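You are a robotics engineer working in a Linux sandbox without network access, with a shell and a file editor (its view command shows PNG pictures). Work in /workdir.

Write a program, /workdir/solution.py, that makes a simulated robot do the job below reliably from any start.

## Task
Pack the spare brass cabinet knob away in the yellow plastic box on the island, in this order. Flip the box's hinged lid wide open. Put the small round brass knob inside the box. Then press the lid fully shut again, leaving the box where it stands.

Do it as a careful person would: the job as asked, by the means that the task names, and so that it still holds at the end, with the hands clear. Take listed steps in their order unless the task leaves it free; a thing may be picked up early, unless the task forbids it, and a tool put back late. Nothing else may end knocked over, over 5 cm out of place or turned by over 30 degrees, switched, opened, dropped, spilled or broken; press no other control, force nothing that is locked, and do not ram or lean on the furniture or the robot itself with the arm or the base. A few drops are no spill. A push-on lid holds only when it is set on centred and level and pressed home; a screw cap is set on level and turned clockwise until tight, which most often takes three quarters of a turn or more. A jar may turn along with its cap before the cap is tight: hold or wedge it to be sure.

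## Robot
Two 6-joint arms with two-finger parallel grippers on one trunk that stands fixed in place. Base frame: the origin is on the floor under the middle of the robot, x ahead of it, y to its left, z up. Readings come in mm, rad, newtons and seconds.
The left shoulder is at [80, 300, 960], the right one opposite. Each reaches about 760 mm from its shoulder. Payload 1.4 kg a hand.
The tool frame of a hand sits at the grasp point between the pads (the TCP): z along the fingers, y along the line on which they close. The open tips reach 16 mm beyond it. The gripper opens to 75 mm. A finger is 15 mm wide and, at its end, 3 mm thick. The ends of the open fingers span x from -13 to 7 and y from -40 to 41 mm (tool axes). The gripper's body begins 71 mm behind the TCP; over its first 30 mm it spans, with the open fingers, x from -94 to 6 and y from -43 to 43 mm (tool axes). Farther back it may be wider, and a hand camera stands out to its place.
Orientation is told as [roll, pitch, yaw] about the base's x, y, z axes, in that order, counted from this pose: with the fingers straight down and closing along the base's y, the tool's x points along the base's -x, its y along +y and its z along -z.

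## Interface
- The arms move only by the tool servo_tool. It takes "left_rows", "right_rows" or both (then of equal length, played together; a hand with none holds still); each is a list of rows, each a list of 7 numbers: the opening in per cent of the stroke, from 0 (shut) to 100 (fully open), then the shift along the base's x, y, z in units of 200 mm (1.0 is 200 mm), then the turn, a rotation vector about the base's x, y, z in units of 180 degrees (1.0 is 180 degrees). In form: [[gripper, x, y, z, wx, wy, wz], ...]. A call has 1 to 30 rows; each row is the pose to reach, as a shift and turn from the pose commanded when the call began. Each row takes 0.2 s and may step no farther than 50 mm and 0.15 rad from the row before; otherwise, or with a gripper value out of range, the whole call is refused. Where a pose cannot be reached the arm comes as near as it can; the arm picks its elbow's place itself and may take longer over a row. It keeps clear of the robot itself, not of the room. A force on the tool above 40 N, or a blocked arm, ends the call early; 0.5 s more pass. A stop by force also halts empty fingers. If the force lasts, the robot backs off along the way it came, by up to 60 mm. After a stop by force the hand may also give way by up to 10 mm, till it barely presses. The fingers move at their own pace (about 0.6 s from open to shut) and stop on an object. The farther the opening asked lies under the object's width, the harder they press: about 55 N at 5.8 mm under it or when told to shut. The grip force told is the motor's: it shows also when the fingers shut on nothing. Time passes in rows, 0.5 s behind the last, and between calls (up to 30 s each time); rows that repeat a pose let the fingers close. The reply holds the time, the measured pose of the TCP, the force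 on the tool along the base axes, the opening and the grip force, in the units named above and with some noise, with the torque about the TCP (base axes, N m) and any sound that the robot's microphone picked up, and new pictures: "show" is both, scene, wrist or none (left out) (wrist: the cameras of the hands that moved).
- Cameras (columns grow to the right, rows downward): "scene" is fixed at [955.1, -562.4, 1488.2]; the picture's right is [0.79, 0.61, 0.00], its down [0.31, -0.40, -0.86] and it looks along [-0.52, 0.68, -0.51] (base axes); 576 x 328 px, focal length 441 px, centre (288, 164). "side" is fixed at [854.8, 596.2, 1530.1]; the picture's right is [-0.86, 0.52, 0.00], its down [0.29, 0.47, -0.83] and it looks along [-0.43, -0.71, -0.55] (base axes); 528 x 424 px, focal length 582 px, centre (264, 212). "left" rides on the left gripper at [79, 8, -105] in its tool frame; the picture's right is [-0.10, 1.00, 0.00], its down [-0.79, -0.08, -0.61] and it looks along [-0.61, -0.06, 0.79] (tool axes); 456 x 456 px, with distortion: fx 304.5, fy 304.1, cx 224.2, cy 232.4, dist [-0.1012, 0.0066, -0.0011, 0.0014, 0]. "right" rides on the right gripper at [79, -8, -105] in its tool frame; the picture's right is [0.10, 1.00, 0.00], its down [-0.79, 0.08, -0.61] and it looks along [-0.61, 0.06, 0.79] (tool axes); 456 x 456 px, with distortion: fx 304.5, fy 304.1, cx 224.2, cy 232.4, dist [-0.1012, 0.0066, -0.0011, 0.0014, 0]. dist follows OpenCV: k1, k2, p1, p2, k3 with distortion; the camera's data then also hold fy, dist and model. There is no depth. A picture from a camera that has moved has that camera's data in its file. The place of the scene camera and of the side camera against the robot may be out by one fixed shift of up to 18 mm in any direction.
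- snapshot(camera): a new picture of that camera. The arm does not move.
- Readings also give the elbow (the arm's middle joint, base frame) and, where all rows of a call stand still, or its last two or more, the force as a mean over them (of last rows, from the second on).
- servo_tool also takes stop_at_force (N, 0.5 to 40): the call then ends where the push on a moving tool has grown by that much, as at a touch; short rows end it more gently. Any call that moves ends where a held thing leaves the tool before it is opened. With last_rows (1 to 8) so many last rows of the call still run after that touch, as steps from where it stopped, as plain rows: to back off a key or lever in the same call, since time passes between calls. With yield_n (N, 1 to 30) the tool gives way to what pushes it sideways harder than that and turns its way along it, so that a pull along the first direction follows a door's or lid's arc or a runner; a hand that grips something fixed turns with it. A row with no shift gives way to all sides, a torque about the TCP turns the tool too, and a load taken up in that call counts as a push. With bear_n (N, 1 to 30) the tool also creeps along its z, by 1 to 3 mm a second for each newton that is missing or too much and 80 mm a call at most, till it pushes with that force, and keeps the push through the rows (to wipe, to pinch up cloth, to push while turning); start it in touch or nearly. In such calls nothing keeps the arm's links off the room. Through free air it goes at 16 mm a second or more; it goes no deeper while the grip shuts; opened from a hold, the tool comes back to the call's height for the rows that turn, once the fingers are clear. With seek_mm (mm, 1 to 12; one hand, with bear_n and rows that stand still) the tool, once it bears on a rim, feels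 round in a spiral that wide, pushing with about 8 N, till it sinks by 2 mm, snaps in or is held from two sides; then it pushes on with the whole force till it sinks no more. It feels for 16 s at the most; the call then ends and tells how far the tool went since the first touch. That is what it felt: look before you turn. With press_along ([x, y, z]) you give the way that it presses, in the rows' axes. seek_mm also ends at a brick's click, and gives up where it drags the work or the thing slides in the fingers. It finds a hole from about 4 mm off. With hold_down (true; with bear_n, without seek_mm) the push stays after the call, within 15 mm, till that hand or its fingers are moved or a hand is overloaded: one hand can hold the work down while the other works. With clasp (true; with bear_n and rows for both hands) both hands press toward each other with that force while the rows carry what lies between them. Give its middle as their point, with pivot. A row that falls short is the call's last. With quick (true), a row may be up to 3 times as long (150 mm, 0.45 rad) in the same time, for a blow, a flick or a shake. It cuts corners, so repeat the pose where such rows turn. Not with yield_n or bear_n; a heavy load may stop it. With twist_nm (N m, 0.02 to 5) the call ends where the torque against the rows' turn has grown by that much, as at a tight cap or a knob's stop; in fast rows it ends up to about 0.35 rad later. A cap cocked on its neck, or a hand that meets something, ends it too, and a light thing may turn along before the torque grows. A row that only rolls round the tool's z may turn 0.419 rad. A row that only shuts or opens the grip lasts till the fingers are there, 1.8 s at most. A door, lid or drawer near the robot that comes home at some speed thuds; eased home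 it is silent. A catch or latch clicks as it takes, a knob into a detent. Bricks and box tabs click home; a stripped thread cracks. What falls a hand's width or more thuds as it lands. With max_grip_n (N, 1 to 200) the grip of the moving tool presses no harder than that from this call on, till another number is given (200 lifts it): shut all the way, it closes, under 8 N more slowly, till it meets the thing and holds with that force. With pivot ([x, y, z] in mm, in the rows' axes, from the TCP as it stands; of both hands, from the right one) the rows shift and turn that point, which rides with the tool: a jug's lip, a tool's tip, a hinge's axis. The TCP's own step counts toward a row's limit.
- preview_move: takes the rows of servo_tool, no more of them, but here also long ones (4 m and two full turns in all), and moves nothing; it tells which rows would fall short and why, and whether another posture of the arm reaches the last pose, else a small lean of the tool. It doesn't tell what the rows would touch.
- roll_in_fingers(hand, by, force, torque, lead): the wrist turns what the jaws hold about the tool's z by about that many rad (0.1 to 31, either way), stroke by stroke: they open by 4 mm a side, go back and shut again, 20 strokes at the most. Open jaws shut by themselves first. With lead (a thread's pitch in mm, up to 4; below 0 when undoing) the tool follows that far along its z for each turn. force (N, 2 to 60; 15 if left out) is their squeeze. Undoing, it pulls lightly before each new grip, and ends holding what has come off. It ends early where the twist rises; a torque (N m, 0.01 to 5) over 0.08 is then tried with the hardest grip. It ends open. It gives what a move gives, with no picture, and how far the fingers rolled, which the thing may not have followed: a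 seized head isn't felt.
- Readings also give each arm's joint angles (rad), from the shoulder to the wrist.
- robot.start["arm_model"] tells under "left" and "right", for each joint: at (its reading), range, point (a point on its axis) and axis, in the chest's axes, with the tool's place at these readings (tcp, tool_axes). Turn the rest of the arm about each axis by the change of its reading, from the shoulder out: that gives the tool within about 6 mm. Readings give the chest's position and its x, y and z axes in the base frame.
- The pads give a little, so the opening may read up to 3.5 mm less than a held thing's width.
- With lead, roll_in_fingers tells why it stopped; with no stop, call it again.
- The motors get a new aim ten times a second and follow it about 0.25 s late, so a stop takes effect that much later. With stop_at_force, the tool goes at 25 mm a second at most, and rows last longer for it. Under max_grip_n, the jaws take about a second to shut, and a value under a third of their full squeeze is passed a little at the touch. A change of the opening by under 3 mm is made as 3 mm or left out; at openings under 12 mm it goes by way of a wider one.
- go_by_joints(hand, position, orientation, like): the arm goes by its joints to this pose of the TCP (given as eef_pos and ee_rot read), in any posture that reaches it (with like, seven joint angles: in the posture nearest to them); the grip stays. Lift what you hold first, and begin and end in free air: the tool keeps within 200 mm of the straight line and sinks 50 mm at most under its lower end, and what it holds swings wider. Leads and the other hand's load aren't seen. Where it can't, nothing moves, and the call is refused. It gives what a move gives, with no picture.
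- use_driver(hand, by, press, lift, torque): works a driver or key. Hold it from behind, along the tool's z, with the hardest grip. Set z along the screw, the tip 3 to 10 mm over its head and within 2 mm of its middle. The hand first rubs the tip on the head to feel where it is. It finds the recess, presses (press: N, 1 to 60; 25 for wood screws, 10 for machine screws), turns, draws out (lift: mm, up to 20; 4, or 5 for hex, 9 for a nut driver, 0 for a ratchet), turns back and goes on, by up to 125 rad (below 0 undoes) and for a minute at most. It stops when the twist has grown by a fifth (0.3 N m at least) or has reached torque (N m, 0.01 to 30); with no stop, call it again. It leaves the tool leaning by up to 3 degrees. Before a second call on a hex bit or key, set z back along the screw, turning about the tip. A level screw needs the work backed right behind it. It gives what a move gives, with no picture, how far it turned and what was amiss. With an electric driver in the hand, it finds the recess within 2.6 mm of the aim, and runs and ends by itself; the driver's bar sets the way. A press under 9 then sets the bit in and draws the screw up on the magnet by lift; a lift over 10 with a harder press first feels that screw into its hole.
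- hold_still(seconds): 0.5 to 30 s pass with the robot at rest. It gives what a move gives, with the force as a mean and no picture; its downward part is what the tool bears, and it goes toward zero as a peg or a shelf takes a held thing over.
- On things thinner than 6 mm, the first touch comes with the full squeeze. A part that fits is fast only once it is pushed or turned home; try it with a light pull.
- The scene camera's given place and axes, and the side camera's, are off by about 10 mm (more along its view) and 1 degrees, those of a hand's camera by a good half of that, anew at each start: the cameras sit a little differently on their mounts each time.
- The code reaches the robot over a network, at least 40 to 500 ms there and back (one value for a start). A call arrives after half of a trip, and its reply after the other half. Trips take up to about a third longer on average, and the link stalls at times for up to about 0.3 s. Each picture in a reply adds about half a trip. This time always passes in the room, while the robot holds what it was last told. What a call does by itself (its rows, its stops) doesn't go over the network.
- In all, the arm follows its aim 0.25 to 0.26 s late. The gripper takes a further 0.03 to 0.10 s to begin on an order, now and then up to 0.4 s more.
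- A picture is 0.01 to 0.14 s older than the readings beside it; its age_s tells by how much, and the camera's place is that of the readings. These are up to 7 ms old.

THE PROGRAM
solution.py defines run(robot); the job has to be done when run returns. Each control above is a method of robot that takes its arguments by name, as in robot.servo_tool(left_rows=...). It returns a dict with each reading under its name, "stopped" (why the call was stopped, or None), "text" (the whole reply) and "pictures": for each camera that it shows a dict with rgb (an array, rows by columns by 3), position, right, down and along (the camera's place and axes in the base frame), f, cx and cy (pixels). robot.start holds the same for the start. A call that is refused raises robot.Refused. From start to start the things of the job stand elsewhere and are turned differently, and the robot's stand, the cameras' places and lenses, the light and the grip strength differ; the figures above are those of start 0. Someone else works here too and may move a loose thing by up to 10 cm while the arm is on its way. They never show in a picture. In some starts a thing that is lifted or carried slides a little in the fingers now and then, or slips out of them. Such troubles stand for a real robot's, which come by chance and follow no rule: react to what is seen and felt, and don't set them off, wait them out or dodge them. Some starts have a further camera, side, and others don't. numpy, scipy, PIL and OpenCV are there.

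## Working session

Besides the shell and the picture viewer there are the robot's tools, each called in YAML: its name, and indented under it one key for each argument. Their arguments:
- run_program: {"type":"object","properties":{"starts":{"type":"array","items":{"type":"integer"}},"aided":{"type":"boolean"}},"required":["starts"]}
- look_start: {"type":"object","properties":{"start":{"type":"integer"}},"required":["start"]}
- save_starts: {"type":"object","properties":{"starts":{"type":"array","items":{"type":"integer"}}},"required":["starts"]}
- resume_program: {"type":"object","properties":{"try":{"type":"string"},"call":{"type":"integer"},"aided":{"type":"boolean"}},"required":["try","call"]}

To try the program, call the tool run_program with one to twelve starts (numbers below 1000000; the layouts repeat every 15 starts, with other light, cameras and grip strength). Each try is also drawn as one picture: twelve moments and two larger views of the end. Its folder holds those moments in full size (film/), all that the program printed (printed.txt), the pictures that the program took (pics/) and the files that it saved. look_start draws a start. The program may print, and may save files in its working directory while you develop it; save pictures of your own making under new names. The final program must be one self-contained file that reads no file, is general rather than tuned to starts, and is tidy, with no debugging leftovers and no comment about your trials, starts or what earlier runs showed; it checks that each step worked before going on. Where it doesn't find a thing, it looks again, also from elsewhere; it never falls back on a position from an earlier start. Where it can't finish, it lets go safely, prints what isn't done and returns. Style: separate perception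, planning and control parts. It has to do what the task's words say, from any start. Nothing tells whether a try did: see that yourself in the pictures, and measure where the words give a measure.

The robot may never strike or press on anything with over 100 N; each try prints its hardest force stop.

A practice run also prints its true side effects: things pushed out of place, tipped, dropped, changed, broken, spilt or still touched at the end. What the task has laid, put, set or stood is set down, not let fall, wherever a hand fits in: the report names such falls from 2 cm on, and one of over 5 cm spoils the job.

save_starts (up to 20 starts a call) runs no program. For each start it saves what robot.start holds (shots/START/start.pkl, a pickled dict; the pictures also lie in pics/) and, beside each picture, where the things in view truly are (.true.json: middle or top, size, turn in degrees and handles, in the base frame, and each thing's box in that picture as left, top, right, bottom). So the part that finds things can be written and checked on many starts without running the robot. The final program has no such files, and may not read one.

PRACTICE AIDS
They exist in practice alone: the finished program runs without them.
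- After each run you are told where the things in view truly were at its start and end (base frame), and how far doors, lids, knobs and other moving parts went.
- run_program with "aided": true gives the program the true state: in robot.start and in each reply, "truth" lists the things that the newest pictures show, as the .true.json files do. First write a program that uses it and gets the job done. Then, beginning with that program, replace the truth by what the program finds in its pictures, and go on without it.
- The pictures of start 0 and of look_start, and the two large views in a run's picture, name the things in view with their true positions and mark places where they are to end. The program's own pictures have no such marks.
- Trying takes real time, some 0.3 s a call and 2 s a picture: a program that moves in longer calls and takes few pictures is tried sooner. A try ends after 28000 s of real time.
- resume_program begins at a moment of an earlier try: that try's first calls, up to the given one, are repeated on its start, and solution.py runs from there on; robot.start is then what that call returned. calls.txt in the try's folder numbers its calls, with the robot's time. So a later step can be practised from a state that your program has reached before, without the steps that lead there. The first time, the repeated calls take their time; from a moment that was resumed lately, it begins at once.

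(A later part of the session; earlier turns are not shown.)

View /workdir/dev/m.png

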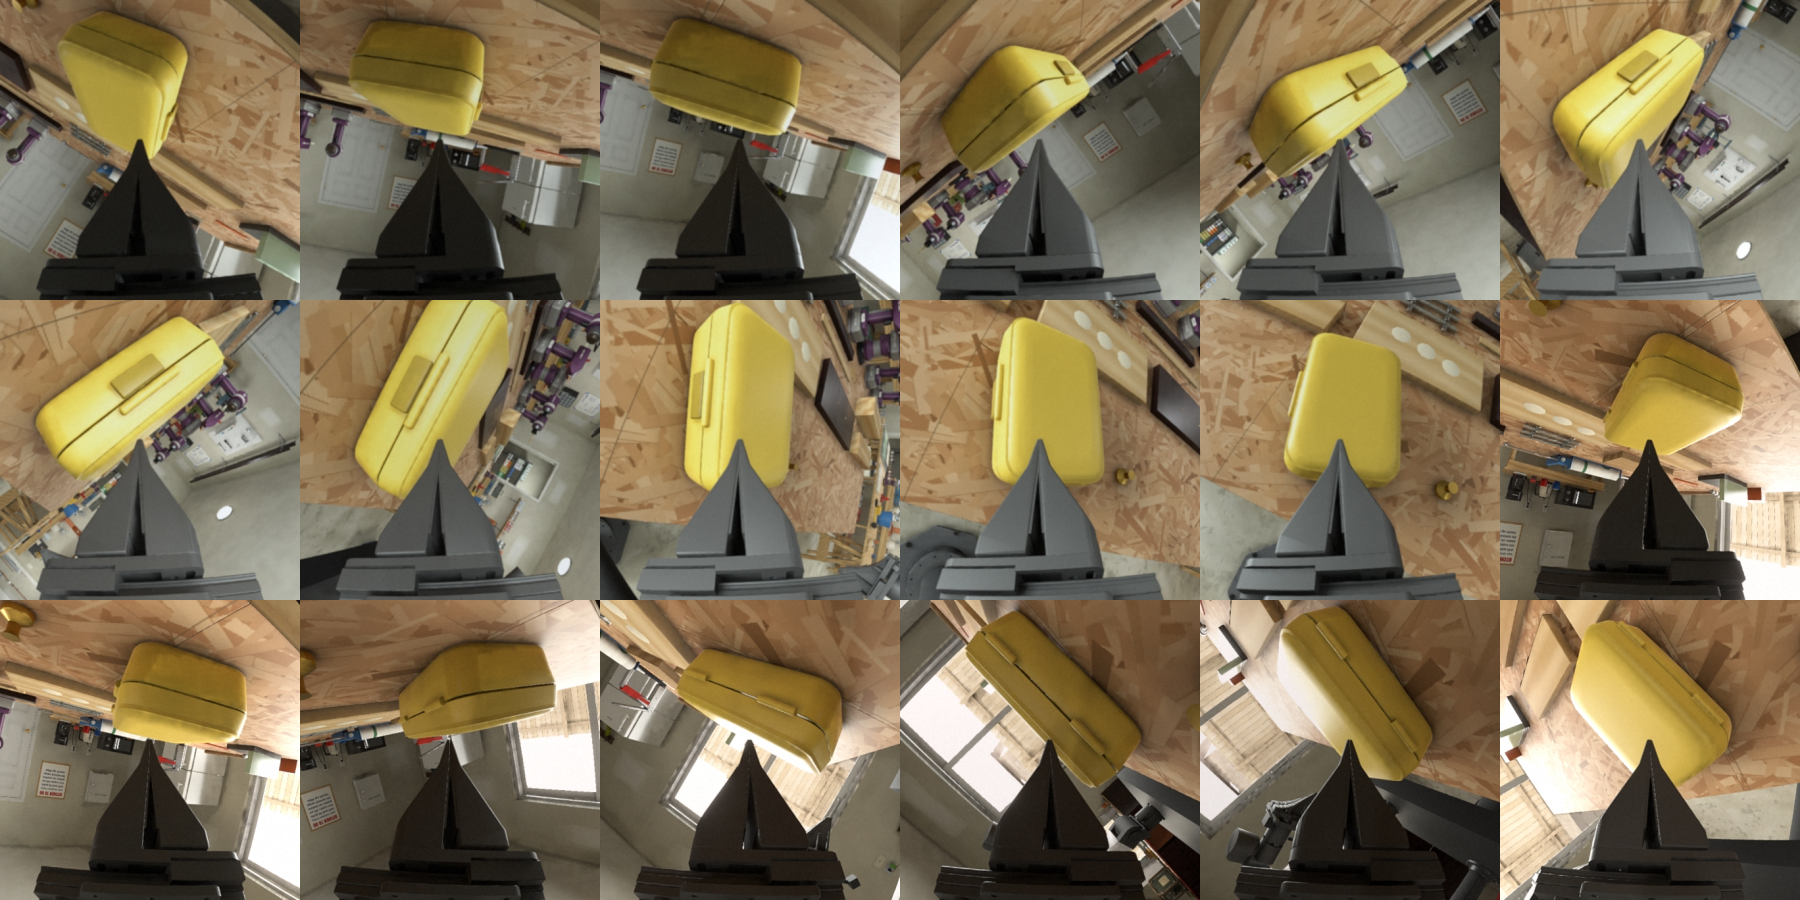

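```bash
cd /workdir; ls; ls dev runs; cat dev/kin.py dev/geo.py dev/explib.py dev/mk.sh
```

```text
dev
pics
runs
shots
solution.py
start0
dev:
col.py
crop.py
e1.py
e2.py
e3.py
e4.py
e5.py
e6.py
e7.py
explib.py
fitshape.py
geo.py
kin.py
m.png
m1.png
m2.png
m3.png
mk.sh
mont.py
reach.py
s1.py
stiff.py
tr.py
views.pkl
vis0.py
z.py

runs:
002_start1
003_start13
004_start13
005_start13
006_start13
007_start13
008_start13
009_start13
010_start6
import numpy as np
from scipy.spatial.transform import Rotation as Rot
R0=np.diag([-1.,1.,-1.])
def rodr(a,t):
    K=np.array([[0,-a[2],a[1]],[a[2],0,-a[0]],[-a[1],a[0],0]])
    return np.eye(3)+np.sin(t)*K+(1-np.cos(t))*K@K
def rpy2R(r): return Rot.from_euler('xyz',r).as_matrix()@R0
def R2rpy(R): return Rot.from_matrix(R@R0).as_euler('xyz')
J=[0,1,3,4,5,6]
class Arm:
    def __init__(s,start,hand):
        m=start['arm_model'][hand]; c=np.array(start['chest position'])
        s.q0=np.array(m['at'])[J]; s.lim=np.array(m['range'])[J]
        s.pt=np.array(m['point'])[J]+c; ax=np.array(m['axis'])[J]; s.ax=ax/np.linalg.norm(ax,axis=1)[:,None]
        s.tcp=np.array(m['tcp'])+c; s.R=Rot.from_matrix(np.array(m['tool_axes']).T).as_matrix()
    def fk(s,q,full=False):
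        R=np.eye(3);t=np.zeros(3);P=[];A=[]
        for i in range(6):
            P.append(R@s.pt[i]+t);A.append(R@s.ax[i])
            Ri=rodr(s.ax[i],q[i]-s.q0[i]); t=t+R@(s.pt[i]-Ri@s.pt[i]); R=R@Ri
        if full: return R@s.tcp+t,R@s.R,np.array(P),np.array(A)
        return R@s.tcp+t,R@s.R
    def ik(s,p,R,q=None,it=60,margin=0.03):
        q=s.q0.copy() if q is None else np.array(q,float)
        for k in range(it):
            pp,RR,P,A=s.fk(q,True)
            e=np.r_[p-pp,200*Rot.from_matrix(R@RR.T).as_rotvec()]
            if np.linalg.norm(e)<0.05: break
            Jm=np.vstack([np.cross(A,pp-P).T,200*A.T])
            free=np.ones(6,bool)
            for _ in range(2):
                Jf=Jm*free
                dq=np.linalg.solve(Jf.T@Jf+50*np.eye(6),Jf.T@e)
                free&=~(((q<=s.lim[:,0]+margin+1e-9)&(dq<0))|((q>=s.lim[:,1]-margin-1e-9)&(dq>0)))
            dq*=min(1,0.4/np.abs(dq).max()) if np.abs(dq).max()>0 else 0
            q=np.clip(q+dq,s.lim[:,0]+margin,s.lim[:,1]-margin)
        return q,np.linalg.norm(e)
def tool(head,tilt,roll=0):
    """head: azimuth deg, tilt deg from straight down toward head, roll about tool z"""
    return Rot.from_euler('z',head,degrees=True).as_matrix()@Rot.from_euler('y',-tilt,degrees=True).as_matrix()@R0@Rot.from_euler('z',roll,degrees=True).as_matrix()
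import numpy as np
FING=[(16,-7,3),(8,-14,4),(0,-22,5.5),(-15,-38,8),(-35,-60,16),(-52,-94,23),(-64,-94,23)]
def hand_pts(w,sg):
    """returns points (N,3), radii (N,), kind"""
    P=[];Rr=[];K=[]
    for z,x0,t in FING:
        for x in np.linspace(x0,6,2+int((6-x0)//30)):
            for s in (1,-1):
                for y in (w/2,w/2+t): P.append((x,s*y,z));Rr.append(0);K.append(0 if z>=-15 else 1)
    for x in (-94,-69,-44,-19,6):
        for y in (-43,0,43):
            for z in (-86,-62): P.append((x,y,z));Rr.append(0);K.append(1)
    for z in (-100,-125,-150,-175): P.append((-44,0,z));Rr.append(31);K.append(1)
    P.append((77,8*sg,-115));Rr.append(17);K.append(1)
    for x in (10,30,50): P.append((x,8*sg,-120));Rr.append(5);K.append(1)
    return np.array(P,float),np.array(Rr,float),np.array(K)
def rbox(P,a=105,b=68,r=25,z0=0,z1=88,e=8):
    d=np.abs(P[...,:2])-[b-r,a-r];h=np.linalg.norm(np.maximum(d,0),axis=-1)+np.minimum(d.max(-1),0)-r
    v=np.stack([h+e,np.abs(P[...,2]-(z0+z1)/2)-(z1-z0)/2+e],-1)
    return np.linalg.norm(np.maximum(v,0),axis=-1)+np.minimum(v.max(-1),0)-e
import pickle,os,cv2
class Hand:
    def __init__(s,robot,name,log):
        s.robot=robot;s.name=name;s.arm=Arm(robot.start if 'arm_model' in robot.start else None,name);s.log=log
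        s.r=robot.start
        s.p=np.array(s.r[name+'_eef_pos']);s.R=rpy2R(s.r[name+'_ee_rot']);s.g=s.r[name+'_gripper_width']/0.75
        s.g=min(100,s.g)
    def q(s): return np.array(s.r[s.name+'_joint angles'])[J]
    def meas(s): return np.array(s.r[s.name+'_eef_pos']),rpy2R(s.r[s.name+'_ee_rot'])
    def play(s,poses,g=None,tag='',**kw):
        if g is not None: s.g=g
        for i in range(0,len(poses),30):
            ch=poses[i:i+30]
            rows=[[float(s.g),*((p-s.p)/200).tolist(),*(Rot.from_matrix(R@s.R.T).as_rotvec()/np.pi).tolist()] for p,R in ch]
            k=dict(kw)
            if i+30<len(poses): k.pop('show',None)
            s.r=s.robot.servo_tool(**{s.name+'_rows':rows},**k)
            s.r['cmd']=(s.name,)+tuple(ch[-1]);s.log.append(s.r)
            s.p,s.R=ch[-1]
            pm,Rm=s.meas()
            print(len(s.log),tag,s.name,'t',s.r['t'],'cmd',s.p.round(1),'err',(pm-s.p).round(1),np.degrees(Rot.from_matrix(Rm@s.R.T).as_rotvec()).round(1),'F',s.r[s.name+'_wrist_force'],'w',s.r[s.name+'_gripper_width'],s.r['stopped'],tr(s.r))
            for ln in s.r['text'].split('\n'):
                if not ln.startswith(('left_','right_','chest','t:','left joints','right joints')): print('    |',ln[:300])
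            if s.r['stopped']:
                s.p,s.R=pm,Rm
                break
        return s.r
    def line(s,p,R=None,step=20,**kw):
        p=np.array(p,float);R=s.R if R is None else R
        rv=Rot.from_matrix(R@s.R.T).as_rotvec()
        n=int(max(1,np.ceil(np.linalg.norm(p-s.p)/step),np.ceil(np.linalg.norm(rv)/0.13)))
        return s.play([(s.p+(p-s.p)*k/n,Rot.from_rotvec(rv*k/n).as_matrix()@s.R) for k in range(1,n+1)],**kw)
    def joint(s,p,R,**kw):
        q0,_=s.arm.ik(s.p,s.R,s.q());q1,e=s.arm.ik(np.array(p,float),R,q0)
        if e>1: print('UNREACH',e,q1)
        n=2
        while 1:
            P=[(s.p,s.R)]+[s.arm.fk(q0+(q1-q0)*k/n) for k in range(1,n+1)]
            if all(np.linalg.norm(a[0]-b[0])<40 and Rot.from_matrix(a[1]@b[1].T).magnitude()<0.14 for a,b in zip(P,P[1:])) or n>80: break
            n+=1
        return s.play(P[1:],**kw)
def tr(r):
    T={t['name']:t for t in r.get('truth',[])} if isinstance(r.get('truth'),list) else ({t['name']:t for t in r['truth']['things']} if r.get('truth') else {})
    o=''
    if 'lunch box' in T: b=T['lunch box'];o+=f" box {b['centre']} {b['yaw']} tilt {b['tilt']}"
    if 'lunch box lid' in T: o+=f" lid {T['lunch box lid']['now']}"
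    return o
def things(r):
    t=r['truth']
    if isinstance(t,dict): t=t['things']
    return {x['name']:x for x in t}
def look_pose(arm,target,cam,q=None):
    """tool pose putting camera at cam looking at target; best roll"""
    best=None
    a=np.array(target,float)-cam;a/=np.linalg.norm(a)
    sg=1 if arm.pt[0][1]>0 else -1
    at=np.array([-0.61,-0.06*sg,0.79]);at/=np.linalg.norm(at);ct=np.array([79,8*sg,-105.])
    Ra=Rot.align_vectors([a],[at])[0].as_matrix()
    for t in np.arange(0,360,15):
        R=rodr(a,np.radians(t))@Ra;p=cam-R@ct
        qq,e=arm.ik(p,R)
        if e<1:
            m=np.min(np.minimum(qq-arm.lim[:,0],arm.lim[:,1]-qq))
            if best is None or m>best[0]: best=(m,p,R)
    return best
def settle(H,p,R,n=1,**kw):
    H.line(p+getattr(H,'off',0),R,**({} if n else kw))
    for i in range(n):
        pm,_=H.meas();H.off=H.p-pm
        H.line(p+H.off,R,**(kw if i==n-1 else {}))
def frame(r):
    T=things(r);lid=T['lunch box lid'];c=np.array(T['lunch box']['centre']);c[2]=890
    y=np.radians(T['lunch box']['yaw']);n=np.array([np.sin(y),-np.cos(y),0]);Z=np.array([0,0,1.]);u=np.cross(Z,n)
    return c,n,u,Z

def still(H,p,R,n=3,step=10,**kw):
    m=int(max(1,np.ceil(np.linalg.norm(p-H.p)/step),np.ceil(Rot.from_matrix(R@H.R.T).magnitude()/0.05)));rv=Rot.from_matrix(R@H.R.T).as_rotvec()
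    return H.play([(H.p+(p-H.p)*k/m,Rot.from_rotvec(rv*k/m).as_matrix()@H.R) for k in range(1,m+1)]+[(p,R)]*n,**kw)
KJ=np.array([80,80,80,10,10,10.])
def loaded(H,p,R,F,pt):
    """command pose so that tool at (p,R) pushes with F (N) at tool point pt"""
    q,e=H.arm.ik(p,R,H.q(),margin=0)
    pp,RR,P,A=H.arm.fk(q,True)
    tau=np.cross(A,pp+RR@pt-P)@np.array(F)/1000
    return H.arm.fk(q+tau/KJ)
def tipinfo(H,c,n,u,pts):
    pm,Rm=H.meas()
    print('      ',[tuple(float(round(v,1)) for v in ((pm+Rm@t-c)@n,(pm+Rm@t-c)@u,(pm+Rm@t-c)[2])) for t in pts],'d.n',round(float(Rm[:,1]@n),2),'grip',H.r[H.name+'_finger_force'])
cat dev/kin.py dev/geo.py dev/explib.py dev/$1.py > solution.py
```

```bash
cd /workdir; cat dev/vis0.py dev/s1.py dev/e7.py; cat dev/fitshape.py; cat dev/mont.py dev/z.py
```

```text
import cv2,numpy as np,json,pickle,glob
from scipy.spatial.transform import Rotation as Rot
from scipy.optimize import least_squares
from scipy.ndimage import map_coordinates
def loadpic(path):
    c=json.load(open(path.replace('.png','.json')));c['rgb']=cv2.imread(path)[...,::-1].copy();return c
class Cam:
    def __init__(s,c):
        s.rgb=c['rgb'];s.p=np.array(c['position'],float)
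        s.R=Rot.from_matrix(np.array([c['right'],c['down'],c['along']]).T).as_matrix()
        s.K=np.array([[c['f'],0,c['cx']-0.5],[0,c.get('fy',c['f']),c['cy']-0.5],[0,0,1]]);s.D=np.array(c.get('dist',np.zeros(5)),float);s.f=c['f']
    def norm(s,px): return cv2.undistortPointsIter(np.asarray(px,float).reshape(-1,1,2),s.K,s.D,None,None,(3,20,1e-6)).reshape(-1,2)
    def pix(s,Xc): return cv2.projectPoints(np.asarray(Xc,float).reshape(-1,3),np.zeros(3),np.zeros(3),s.K,s.D)[0].reshape(-1,2)
def yellow(rgb,sig=0.7):
    x=cv2.GaussianBlur(rgb.astype(np.float32),(0,0),sig)+6
    r,g,b=x[...,0],x[...,1],x[...,2]
    return (g-b-1.5*np.maximum(r-g,0)-2*np.maximum(g-r,0))/np.maximum(r,g)
def ring(a,b,r,z,n=7):
    t=np.linspace(0,np.pi/2,n);P=[]
    for k,(sx,sy) in enumerate([(1,1),(-1,1),(-1,-1),(1,-1)]):
        P.append(np.c_[sx*(b-r)+r*np.cos(t+k*np.pi/2),sy*(a-r)+r*np.sin(t+k*np.pi/2),np.full(n,z)])
    return np.vstack(P)
def hull_dist(P2,Q):
    H=P2[cv2.convexHull((P2*1000).astype(np.float32),returnPoints=False)[:,0]]
    E=np.roll(H,-1,0)-H;N=np.c_[E[:,1],-E[:,0]];N/=np.linalg.norm(N,axis=1)[:,None]+1e-12
    if (N*(H-H.mean(0))).sum()<0:N=-N
    return (Q@N.T-(N*H).sum(1)).max(1)
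import sys,pickle,json;sys.path.insert(0,'dev')
from kin import *
from geo import *
d0=pickle.load(open('shots/0/start.pkl','rb'));arms={h:Arm(d0,h) for h in ('left','right')}
def layout(s):
    T={t['name']:t for t in json.load(open(f'shots/{s}/pics/000_scene.true.json'))['things']};b=T['lunch box']
    return np.array(b['centre'][:2]+[890.]),Rot.from_euler('z',b['yaw']-90,degrees=True).as_matrix()
if __name__=='__main__':
  cands=[]
  for tilt in range(50,92,3):
   for psi in range(-85,86,5):
    z=np.array([-np.sin(np.radians(tilt))*np.cos(np.radians(psi)),np.sin(np.radians(tilt))*np.sin(np.radians(psi)),-np.cos(np.radians(tilt))])
    e1=np.cross(z,[0,0,1]);e1/=np.linalg.norm(e1);e2=np.cross(e1,z)
    for ro in range(-80,81,4):
        d=np.cos(np.radians(ro))*e2+np.sin(np.radians(ro))*e1
        if not 0.06<d[0]<0.2: continue
        for s in (1,-1):
            R=np.array([np.cross(s*d,z),s*d,z]).T
            P,r,K=hand_pts(13,1);W=P@R.T
            tips=(P[:,2]==16);low=tips&(P[:,1]*s<0);up=tips&(P[:,1]*s>0)
            k=np.where(low)[0][np.argmin(W[low,0])]
            ku=np.where(up&(np.abs(P[:,1])>8))[0];ku=ku[np.argmin(W[ku,0])]
            p=np.array([68-W[k,0],-W[ku,1],43-W[ku,2]]);W=W+p
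            ct=(W[:,2]-r).min();cb=(rbox(W)-r)[K==1].min();cf=rbox(W)[(K==0)&(P[:,2]<0)].min()
            if ct>3 and cb>5 and cf>2: cands.append((d[2],tilt,psi,s,ct,cb,p,R,d))
  cands.sort(key=lambda c:-c[0]);print(len(cands))
  for c in cands[:60:2]: print(np.round(c[:6],2),c[8].round(2),'xn',c[7][0,0].round(2))
  for s in range(15):
    c,Rb=layout(s);o=[]
    for h,a in arms.items():
        for k in cands:
            if a.ik(c+Rb@k[6],Rb@k[7],it=25,margin=0.1)[1]<1: o.append((h,np.round(k[:6],2).tolist()));break
    print(s,round(np.degrees(np.arctan2(Rb[1,0],Rb[0,0]))%360),o)
def run(robot):
    log=[];L=Hand(robot,'left',log);Rr=Hand(robot,'right',log)
    c,n,u,Z=frame(robot.start)
    L.line(L.p+[-20,0,130],tool(0,20),step=30,g=0)
    Rr.line(Rr.p+[-20,0,130],tool(0,20),step=30,g=0)
    def view(H,cam,tgt):
        cam=c+n*cam[0]+u*cam[1]+Z*cam[2];tgt=c+n*tgt[0]+u*tgt[1]+Z*tgt[2]
        best=None;sg=1 if H.name=='left' else -1
        at=np.array([-0.61,-0.06*sg,0.79]);at=at+0.28*np.array([0.79,0,0.61]);at/=np.linalg.norm(at);ct=np.array([79,8*sg,-105.])
        a=(tgt-cam)/np.linalg.norm(tgt-cam);Ra=Rot.align_vectors([a],[at])[0].as_matrix()
        for t in np.arange(0,360,15):
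            R=rodr(a,np.radians(t))@Ra;p=cam-R@ct
            P,r,K=hand_pts(0,sg);W=(P@R.T+p-c)@np.array([n,u,Z]).T
            if min((W[:,2]-r).min(),(rbox(W)-r).min())<25: continue
            q,e=H.arm.ik(p,R,margin=0.05)
            if e<1:
                m=np.abs(q-H.q()).sum()
                if best is None or m<best[0]: best=(m,p,R)
        if best is None: print('no view',cam);return
        H.joint(best[1],best[2],show='wrist')
    for cam in [(100,240,200),(60,280,130),(0,280,90),(120,260,80),(200,200,70),(220,150,130),(240,80,90),(230,20,140),(200,60,220),(130,120,260),(40,160,280)]: view(L,cam,(10,0,45))
    L.joint(np.array([300,300,1030.]),tool(0,20))
    for cam in [(-100,240,200),(-60,280,110),(-150,240,70),(-220,150,100),(-250,60,80),(-240,0,160),(-170,80,240)]: view(Rr,cam,(-10,0,45))
    pickle.dump(log,open('log.pkl','wb'))
import sys;sys.path.insert(0,'dev')
from vis0 import *
from mont import mont
np.set_printoptions(suppress=True,precision=2,linewidth=200)
ZS=np.array([0,2,6,43,44,66,71,76,81,85,88,90.])
def shape(w):
    b,R=w[0],w[1];ins=np.r_[w[2:5],0,0,w[5:12]];zs=ZS.copy();zs[6:]=66+(zs[6:]-66)*(w[12]-66)/24
    return np.vstack([ring(105-i,b-i,max(R-i*w[13],3),z,9) for i,z in zip(ins,zs)])
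def contour(cam,P):
    y=yellow(cam.rgb);m=(y>0.17).astype(np.uint8);m=cv2.morphologyEx(m,cv2.MORPH_OPEN,np.ones((3,3)))
    n,lab,st,_=cv2.connectedComponentsWithStats(m);k=1+np.argmax(st[1:,4]);m=np.isin(lab,[i for i in range(1,n) if i==k]).astype(np.uint8)
    c=max(cv2.findContours(m,cv2.RETR_EXTERNAL,cv2.CHAIN_APPROX_NONE)[0],key=len)[:,0].astype(float)
    T=np.roll(c,-4,0)-np.roll(c,4,0);N=np.c_[-T[:,1],T[:,0]];N/=np.linalg.norm(N,axis=1)[:,None]+1e-9
    if (N*(c-c.mean(0))).sum()<0:N=-N
    s=np.arange(-4,4.01,.25);G=c[:,None]+N[:,None]*s[None,:,None]
    H,W=m.shape;ok=(G[...,0].min(1)>1)&(G[...,1].min(1)>1)&(G[...,0].max(1)<W-2)&(G[...,1].max(1)<H-2)
    x=cv2.GaussianBlur(cam.rgb.astype(np.float32),(0,0),0.6)
    C=np.stack([map_coordinates(x[...,i],[G[...,1],G[...,0]],order=1) for i in range(3)],-1)
    fi,bg=C[:,:5].mean(1),C[:,-5:].mean(1)
    ok&=~((bg.max(1)<95)&(bg.max(1)-bg.min(1)<18))
    Y=map_coordinates(y,[G[...,1],G[...,0]],order=1);f,b=Y[:,:5].mean(1),Y[:,-5:].mean(1)
    ok&=f-b>0.1;al=np.clip((Y-b[:,None])/np.maximum(f-b,1e-3)[:,None],0,1);e=-4+al.mean(1)*8
    return (c+N*e[:,None])[ok][::3]
views=[]
def add(path,c,yaw):
    cam=Cam(loadpic(path));Rb=Rot.from_euler('z',yaw-90,degrees=True).as_matrix()
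    R=cam.R.T@Rb;t=cam.R.T@(np.array([c[0],c[1],890])-cam.p)
    px=contour(cam,None)
    # seam
    views.append(dict(cam=cam,R=R,t=t,px=px,Q=cam.norm(px)))
for i in range(2,10): add(f'runs/003_start13/pics/00{i}_left.png',[591,82],-117)
for s in [1,2,3,4,5,6,8,9,12,13,14,16,17,18,19]:
    b=[t for t in json.load(open(f'shots/{s}/pics/000_side.true.json'))['things'] if t['name']=='lunch box'][0]
    add(f'shots/{s}/pics/000_side.png',b['centre'],b['yaw'])
w0=np.array([67,28,10,7,5,2,4,6,9,14,22,35,90,0.7])
def pose(v,x): return v['R']@Rot.from_rotvec(x[:3]/100).as_matrix(),v['t']+x[3:]
def res(x):
    P=shape(x[:14]);o=[(x[:14]-w0)*0.03]
    for k,v in enumerate(views):
        xx=x[14+6*k:20+6*k];R,t=pose(v,xx);X=P@R.T+t
        o+=[hull_dist(X[:,:2]/X[:,2:],v['Q'])*v['cam'].f,xx/(np.r_[6,6,6,20,20,20] if k<8 else np.r_[1,1,1,15,15,15])]
    return np.concatenate(o)
x=np.r_[w0,np.zeros(6*len(views))]
for sc in (3,0.7):
    r=least_squares(res,x,loss='cauchy',f_scale=sc,max_nfev=40,diff_step=None,x_scale='jac');x=r.x
print(x[:14],np.median(np.abs(r.fun)));print(x[14:].reshape(-1,6))
ims=[]
P=shape(x[:14])
for k,v in enumerate(views[:8]):
    R,t=pose(v,x[14+6*k:20+6*k]);im=cv2.resize(v['cam'].rgb[...,::-1],None,fx=2,fy=2,interpolation=cv2.INTER_CUBIC)
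    for p in v['px']: cv2.circle(im,tuple((p*2+.5).round().astype(int)),1,(255,0,0),-1)
    for p in v['cam'].pix(P@R.T+t):
        if np.abs(p).max()<1000: cv2.circle(im,tuple((p*2+.5).round().astype(int)),1,(0,0,255),-1)
    ims.append(im[:640])
mont([ims[i] for i in (1,3,5,7)],'dev/m.png',2)
pickle.dump([(v['cam'],)+pose(v,x[14+6*k:20+6*k]) for k,v in enumerate(views)],open('dev/views.pkl','wb'))
import sys,cv2,numpy as np
def mont(files,out,cols=3,w=None):
    ims=[cv2.imread(f) if isinstance(f,str) else f for f in files]
    if w: ims=[cv2.resize(i,(w,int(i.shape[0]*w/i.shape[1])),interpolation=cv2.INTER_AREA if w<i.shape[1] else cv2.INTER_CUBIC) for i in ims]
    H=max(i.shape[0] for i in ims);W=max(i.shape[1] for i in ims)
    rows=(len(ims)+cols-1)//cols
    M=np.zeros((rows*H,cols*W,3),np.uint8)
    for k,i in enumerate(ims):
        M[k//cols*H:k//cols*H+i.shape[0],k%cols*W:k%cols*W+i.shape[1]]=i
    cv2.imwrite(out,M)
if __name__=='__main__':
    mont(sys.argv[4:],sys.argv[1],int(sys.argv[2]),int(sys.argv[3]) or None)
import cv2,sys
sys.path.insert(0,'dev')
from mont import mont
x0,y0,x1,y1,k,cols=map(int,sys.argv[1:7])
mont([cv2.resize(cv2.imread(f)[y0:y1,x0:x1],None,fx=k,fy=k,interpolation=cv2.INTER_CUBIC) for f in sys.argv[7:]],'dev/m.png',cols)
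```

View /workdir/start0/pics/000_side.png

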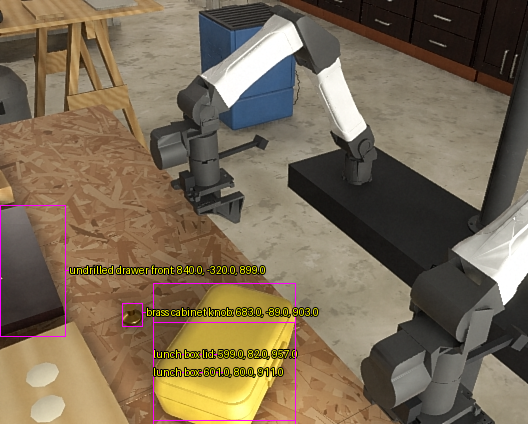

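```bash
cd /workdir; cat shots/13/pics/000_scene.true.json | head -c 3000; echo; ls runs/010_start6/pics | head -50; cat dev/e6.py
```

```text
{"time_s": 0.0, "things": [{"name": "lunch box lid", "centre": [589.0, 83.0, 957.0], "handles": [[527.0, 115.0, 940.0]], "moves": "turns", "axis": [0.45, 0.89, 0.0], "pivot": [654.0, 50.0, 934.0], "now": -0.0, "shut_open": [0.0, 105.0], "box": [286, 125, 334, 182]}, {"name": "brass cabinet knob", "centre": [652.0, -89.0, 903.0], "size": [32.0, 32.0, 26.0], "yaw": -84.0, "tilt": 0, "foot_top_z": [890.0, 916.0], "box": [349, 191, 360, 203]}, {"name": "lunch box", "centre": [591.0, 82.0, 911.0], "size": [210.0, 138.0, 43.0], "yaw": -117.0, "tilt": 0, "foot_top_z": [890.0, 933.0], "box": [287, 137, 335, 189]}, {"name": "shelf edge with loose banding", "centre": [810.0, 350.0, 899.0], "size": [260.0, 100.0, 19.0], "yaw": 90.0, "tilt": 0, "foot_top_z": [890.0, 909.0], "box": [308, 73, 363, 122]}, {"name": "undrilled drawer front", "centre": [840.0, -320.0, 899.0], "size": [330.0, 150.0, 19.0], "yaw": 88.0, "tilt": 0, "foot_top_z": [890.0, 909.0], "box": [401, 184, 537, 316]}]}
000_left.json
000_left.png
000_right.json
000_right.png
000_scene.json
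000_scene.png
000_side.json
000_side.png
003_left.json
003_left.png
005_left.json
005_left.png
006_left.json
006_left.png
007_left.json
007_left.png
008_left.json
008_left.png
010_left.json
010_left.png
011_left.json
011_left.png
012_left.json
012_left.png
013_left.json
013_left.png
015_left.json
015_left.png
016_left.json
016_left.png
019_right.json
019_right.png
020_right.json
020_right.png
021_right.json
021_right.png
023_right.json
023_right.png
024_right.json
024_right.png
025_right.json
025_right.png
027_right.json
027_right.png
def run(robot):
    log=[];L=Hand(robot,'left',log);Rr=Hand(robot,'right',log)
    L.line(L.p+[-20,0,110],tool(0,15),step=30)
    Rr.line(Rr.p+[-20,0,110],tool(0,15),step=30)
    Rr.joint(np.array([440,-20,1100.]),tool(90,52))
    for roll,g in [(0,100),(90,100),(90,0),(-90,17),(0,0)]:
        R=tool(0,90,roll);p=np.array([540,200,1110.])+R@np.array([44,0,0])
        L.joint(p,R,g=g);log.append(robot.snapshot(camera='right'))
    for t,z in [(98,925),(90,925),(85,925),(80,925)]:
        p=np.array([515,118,z]);R=tool(-27,t,-90)
        print(robot.preview_move(left_rows=[[20,*((p-L.p)/200).tolist(),*(Rot.from_matrix(R@L.R.T).as_rotvec()/np.pi).tolist()]])['text'],L.arm.ik(p,R))
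    pickle.dump(log,open('log.pkl','wb'))
```

```bash
cd /workdir; cd runs/010_start6/pics; python3 ../../../dev/mont.py ../../../dev/m.png 4 0 003_left.png 005_left.png 006_left.png 007_left.png 008_left.png 010_left.png 011_left.png 012_left.png 013_left.png 019_right.png 021_right.png 024_right.png; cat 011_left.json; cat ../../../shots/6/pics/000_side.true.json | head -c 900
```

```text
{"position": [366.9, 271.3, 983.0], "right": [0.6621, 0.3699, 0.6518], "down": [-0.592, -0.2751, 0.7575], "along": [0.4594, -0.8874, 0.0369], "f": 304.5, "cx": 224.2, "cy": 232.4, "fy": 304.1, "dist": [-0.1012, 0.0066, -0.0011, 0.0014, 0], "model": "radial", "age_s": 0.03}{"time_s": 0.0, "things": [{"name": "lunch box lid", "centre": [514.0, 68.0, 957.0], "handles": [[494.0, 134.0, 940.0]], "moves": "turns", "axis": [0.96, 0.29, 0.0], "pivot": [536.0, -3.0, 934.0], "now": -0.0, "shut_open": [0.0, 105.0], "box": [255, 256, 339, 343]}, {"name": "brass cabinet knob", "centre": [486.0, -128.0, 903.0], "size": [32.0, 32.0, 26.0], "yaw": 54.0, "tilt": 0, "foot_top_z": [890.0, 916.0], "box": [199, 286, 214, 302]}, {"name": "lunch box", "centre": [515.0, 65.0, 911.0], "size": [210.0, 138.0, 43.0], "yaw": -163.0, "tilt": 0, "foot_top_z": [890.0, 933.0], "box": [253, 278, 338, 354]}, {"name": "shelf edge with loose banding", "centre": [710.0, 300.0, 899.0], "size": [260.0, 100.0, 19.0], "yaw": 90.0, "tilt": 0, "foot_top_z": [890.0, 909.0], "box": [345, 371, 496, 424]}, {"name": "undrilled drawer front", "centre": [740.0, -370.0, 899.0], "size": [330.0, 150.0, 19.0]
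```

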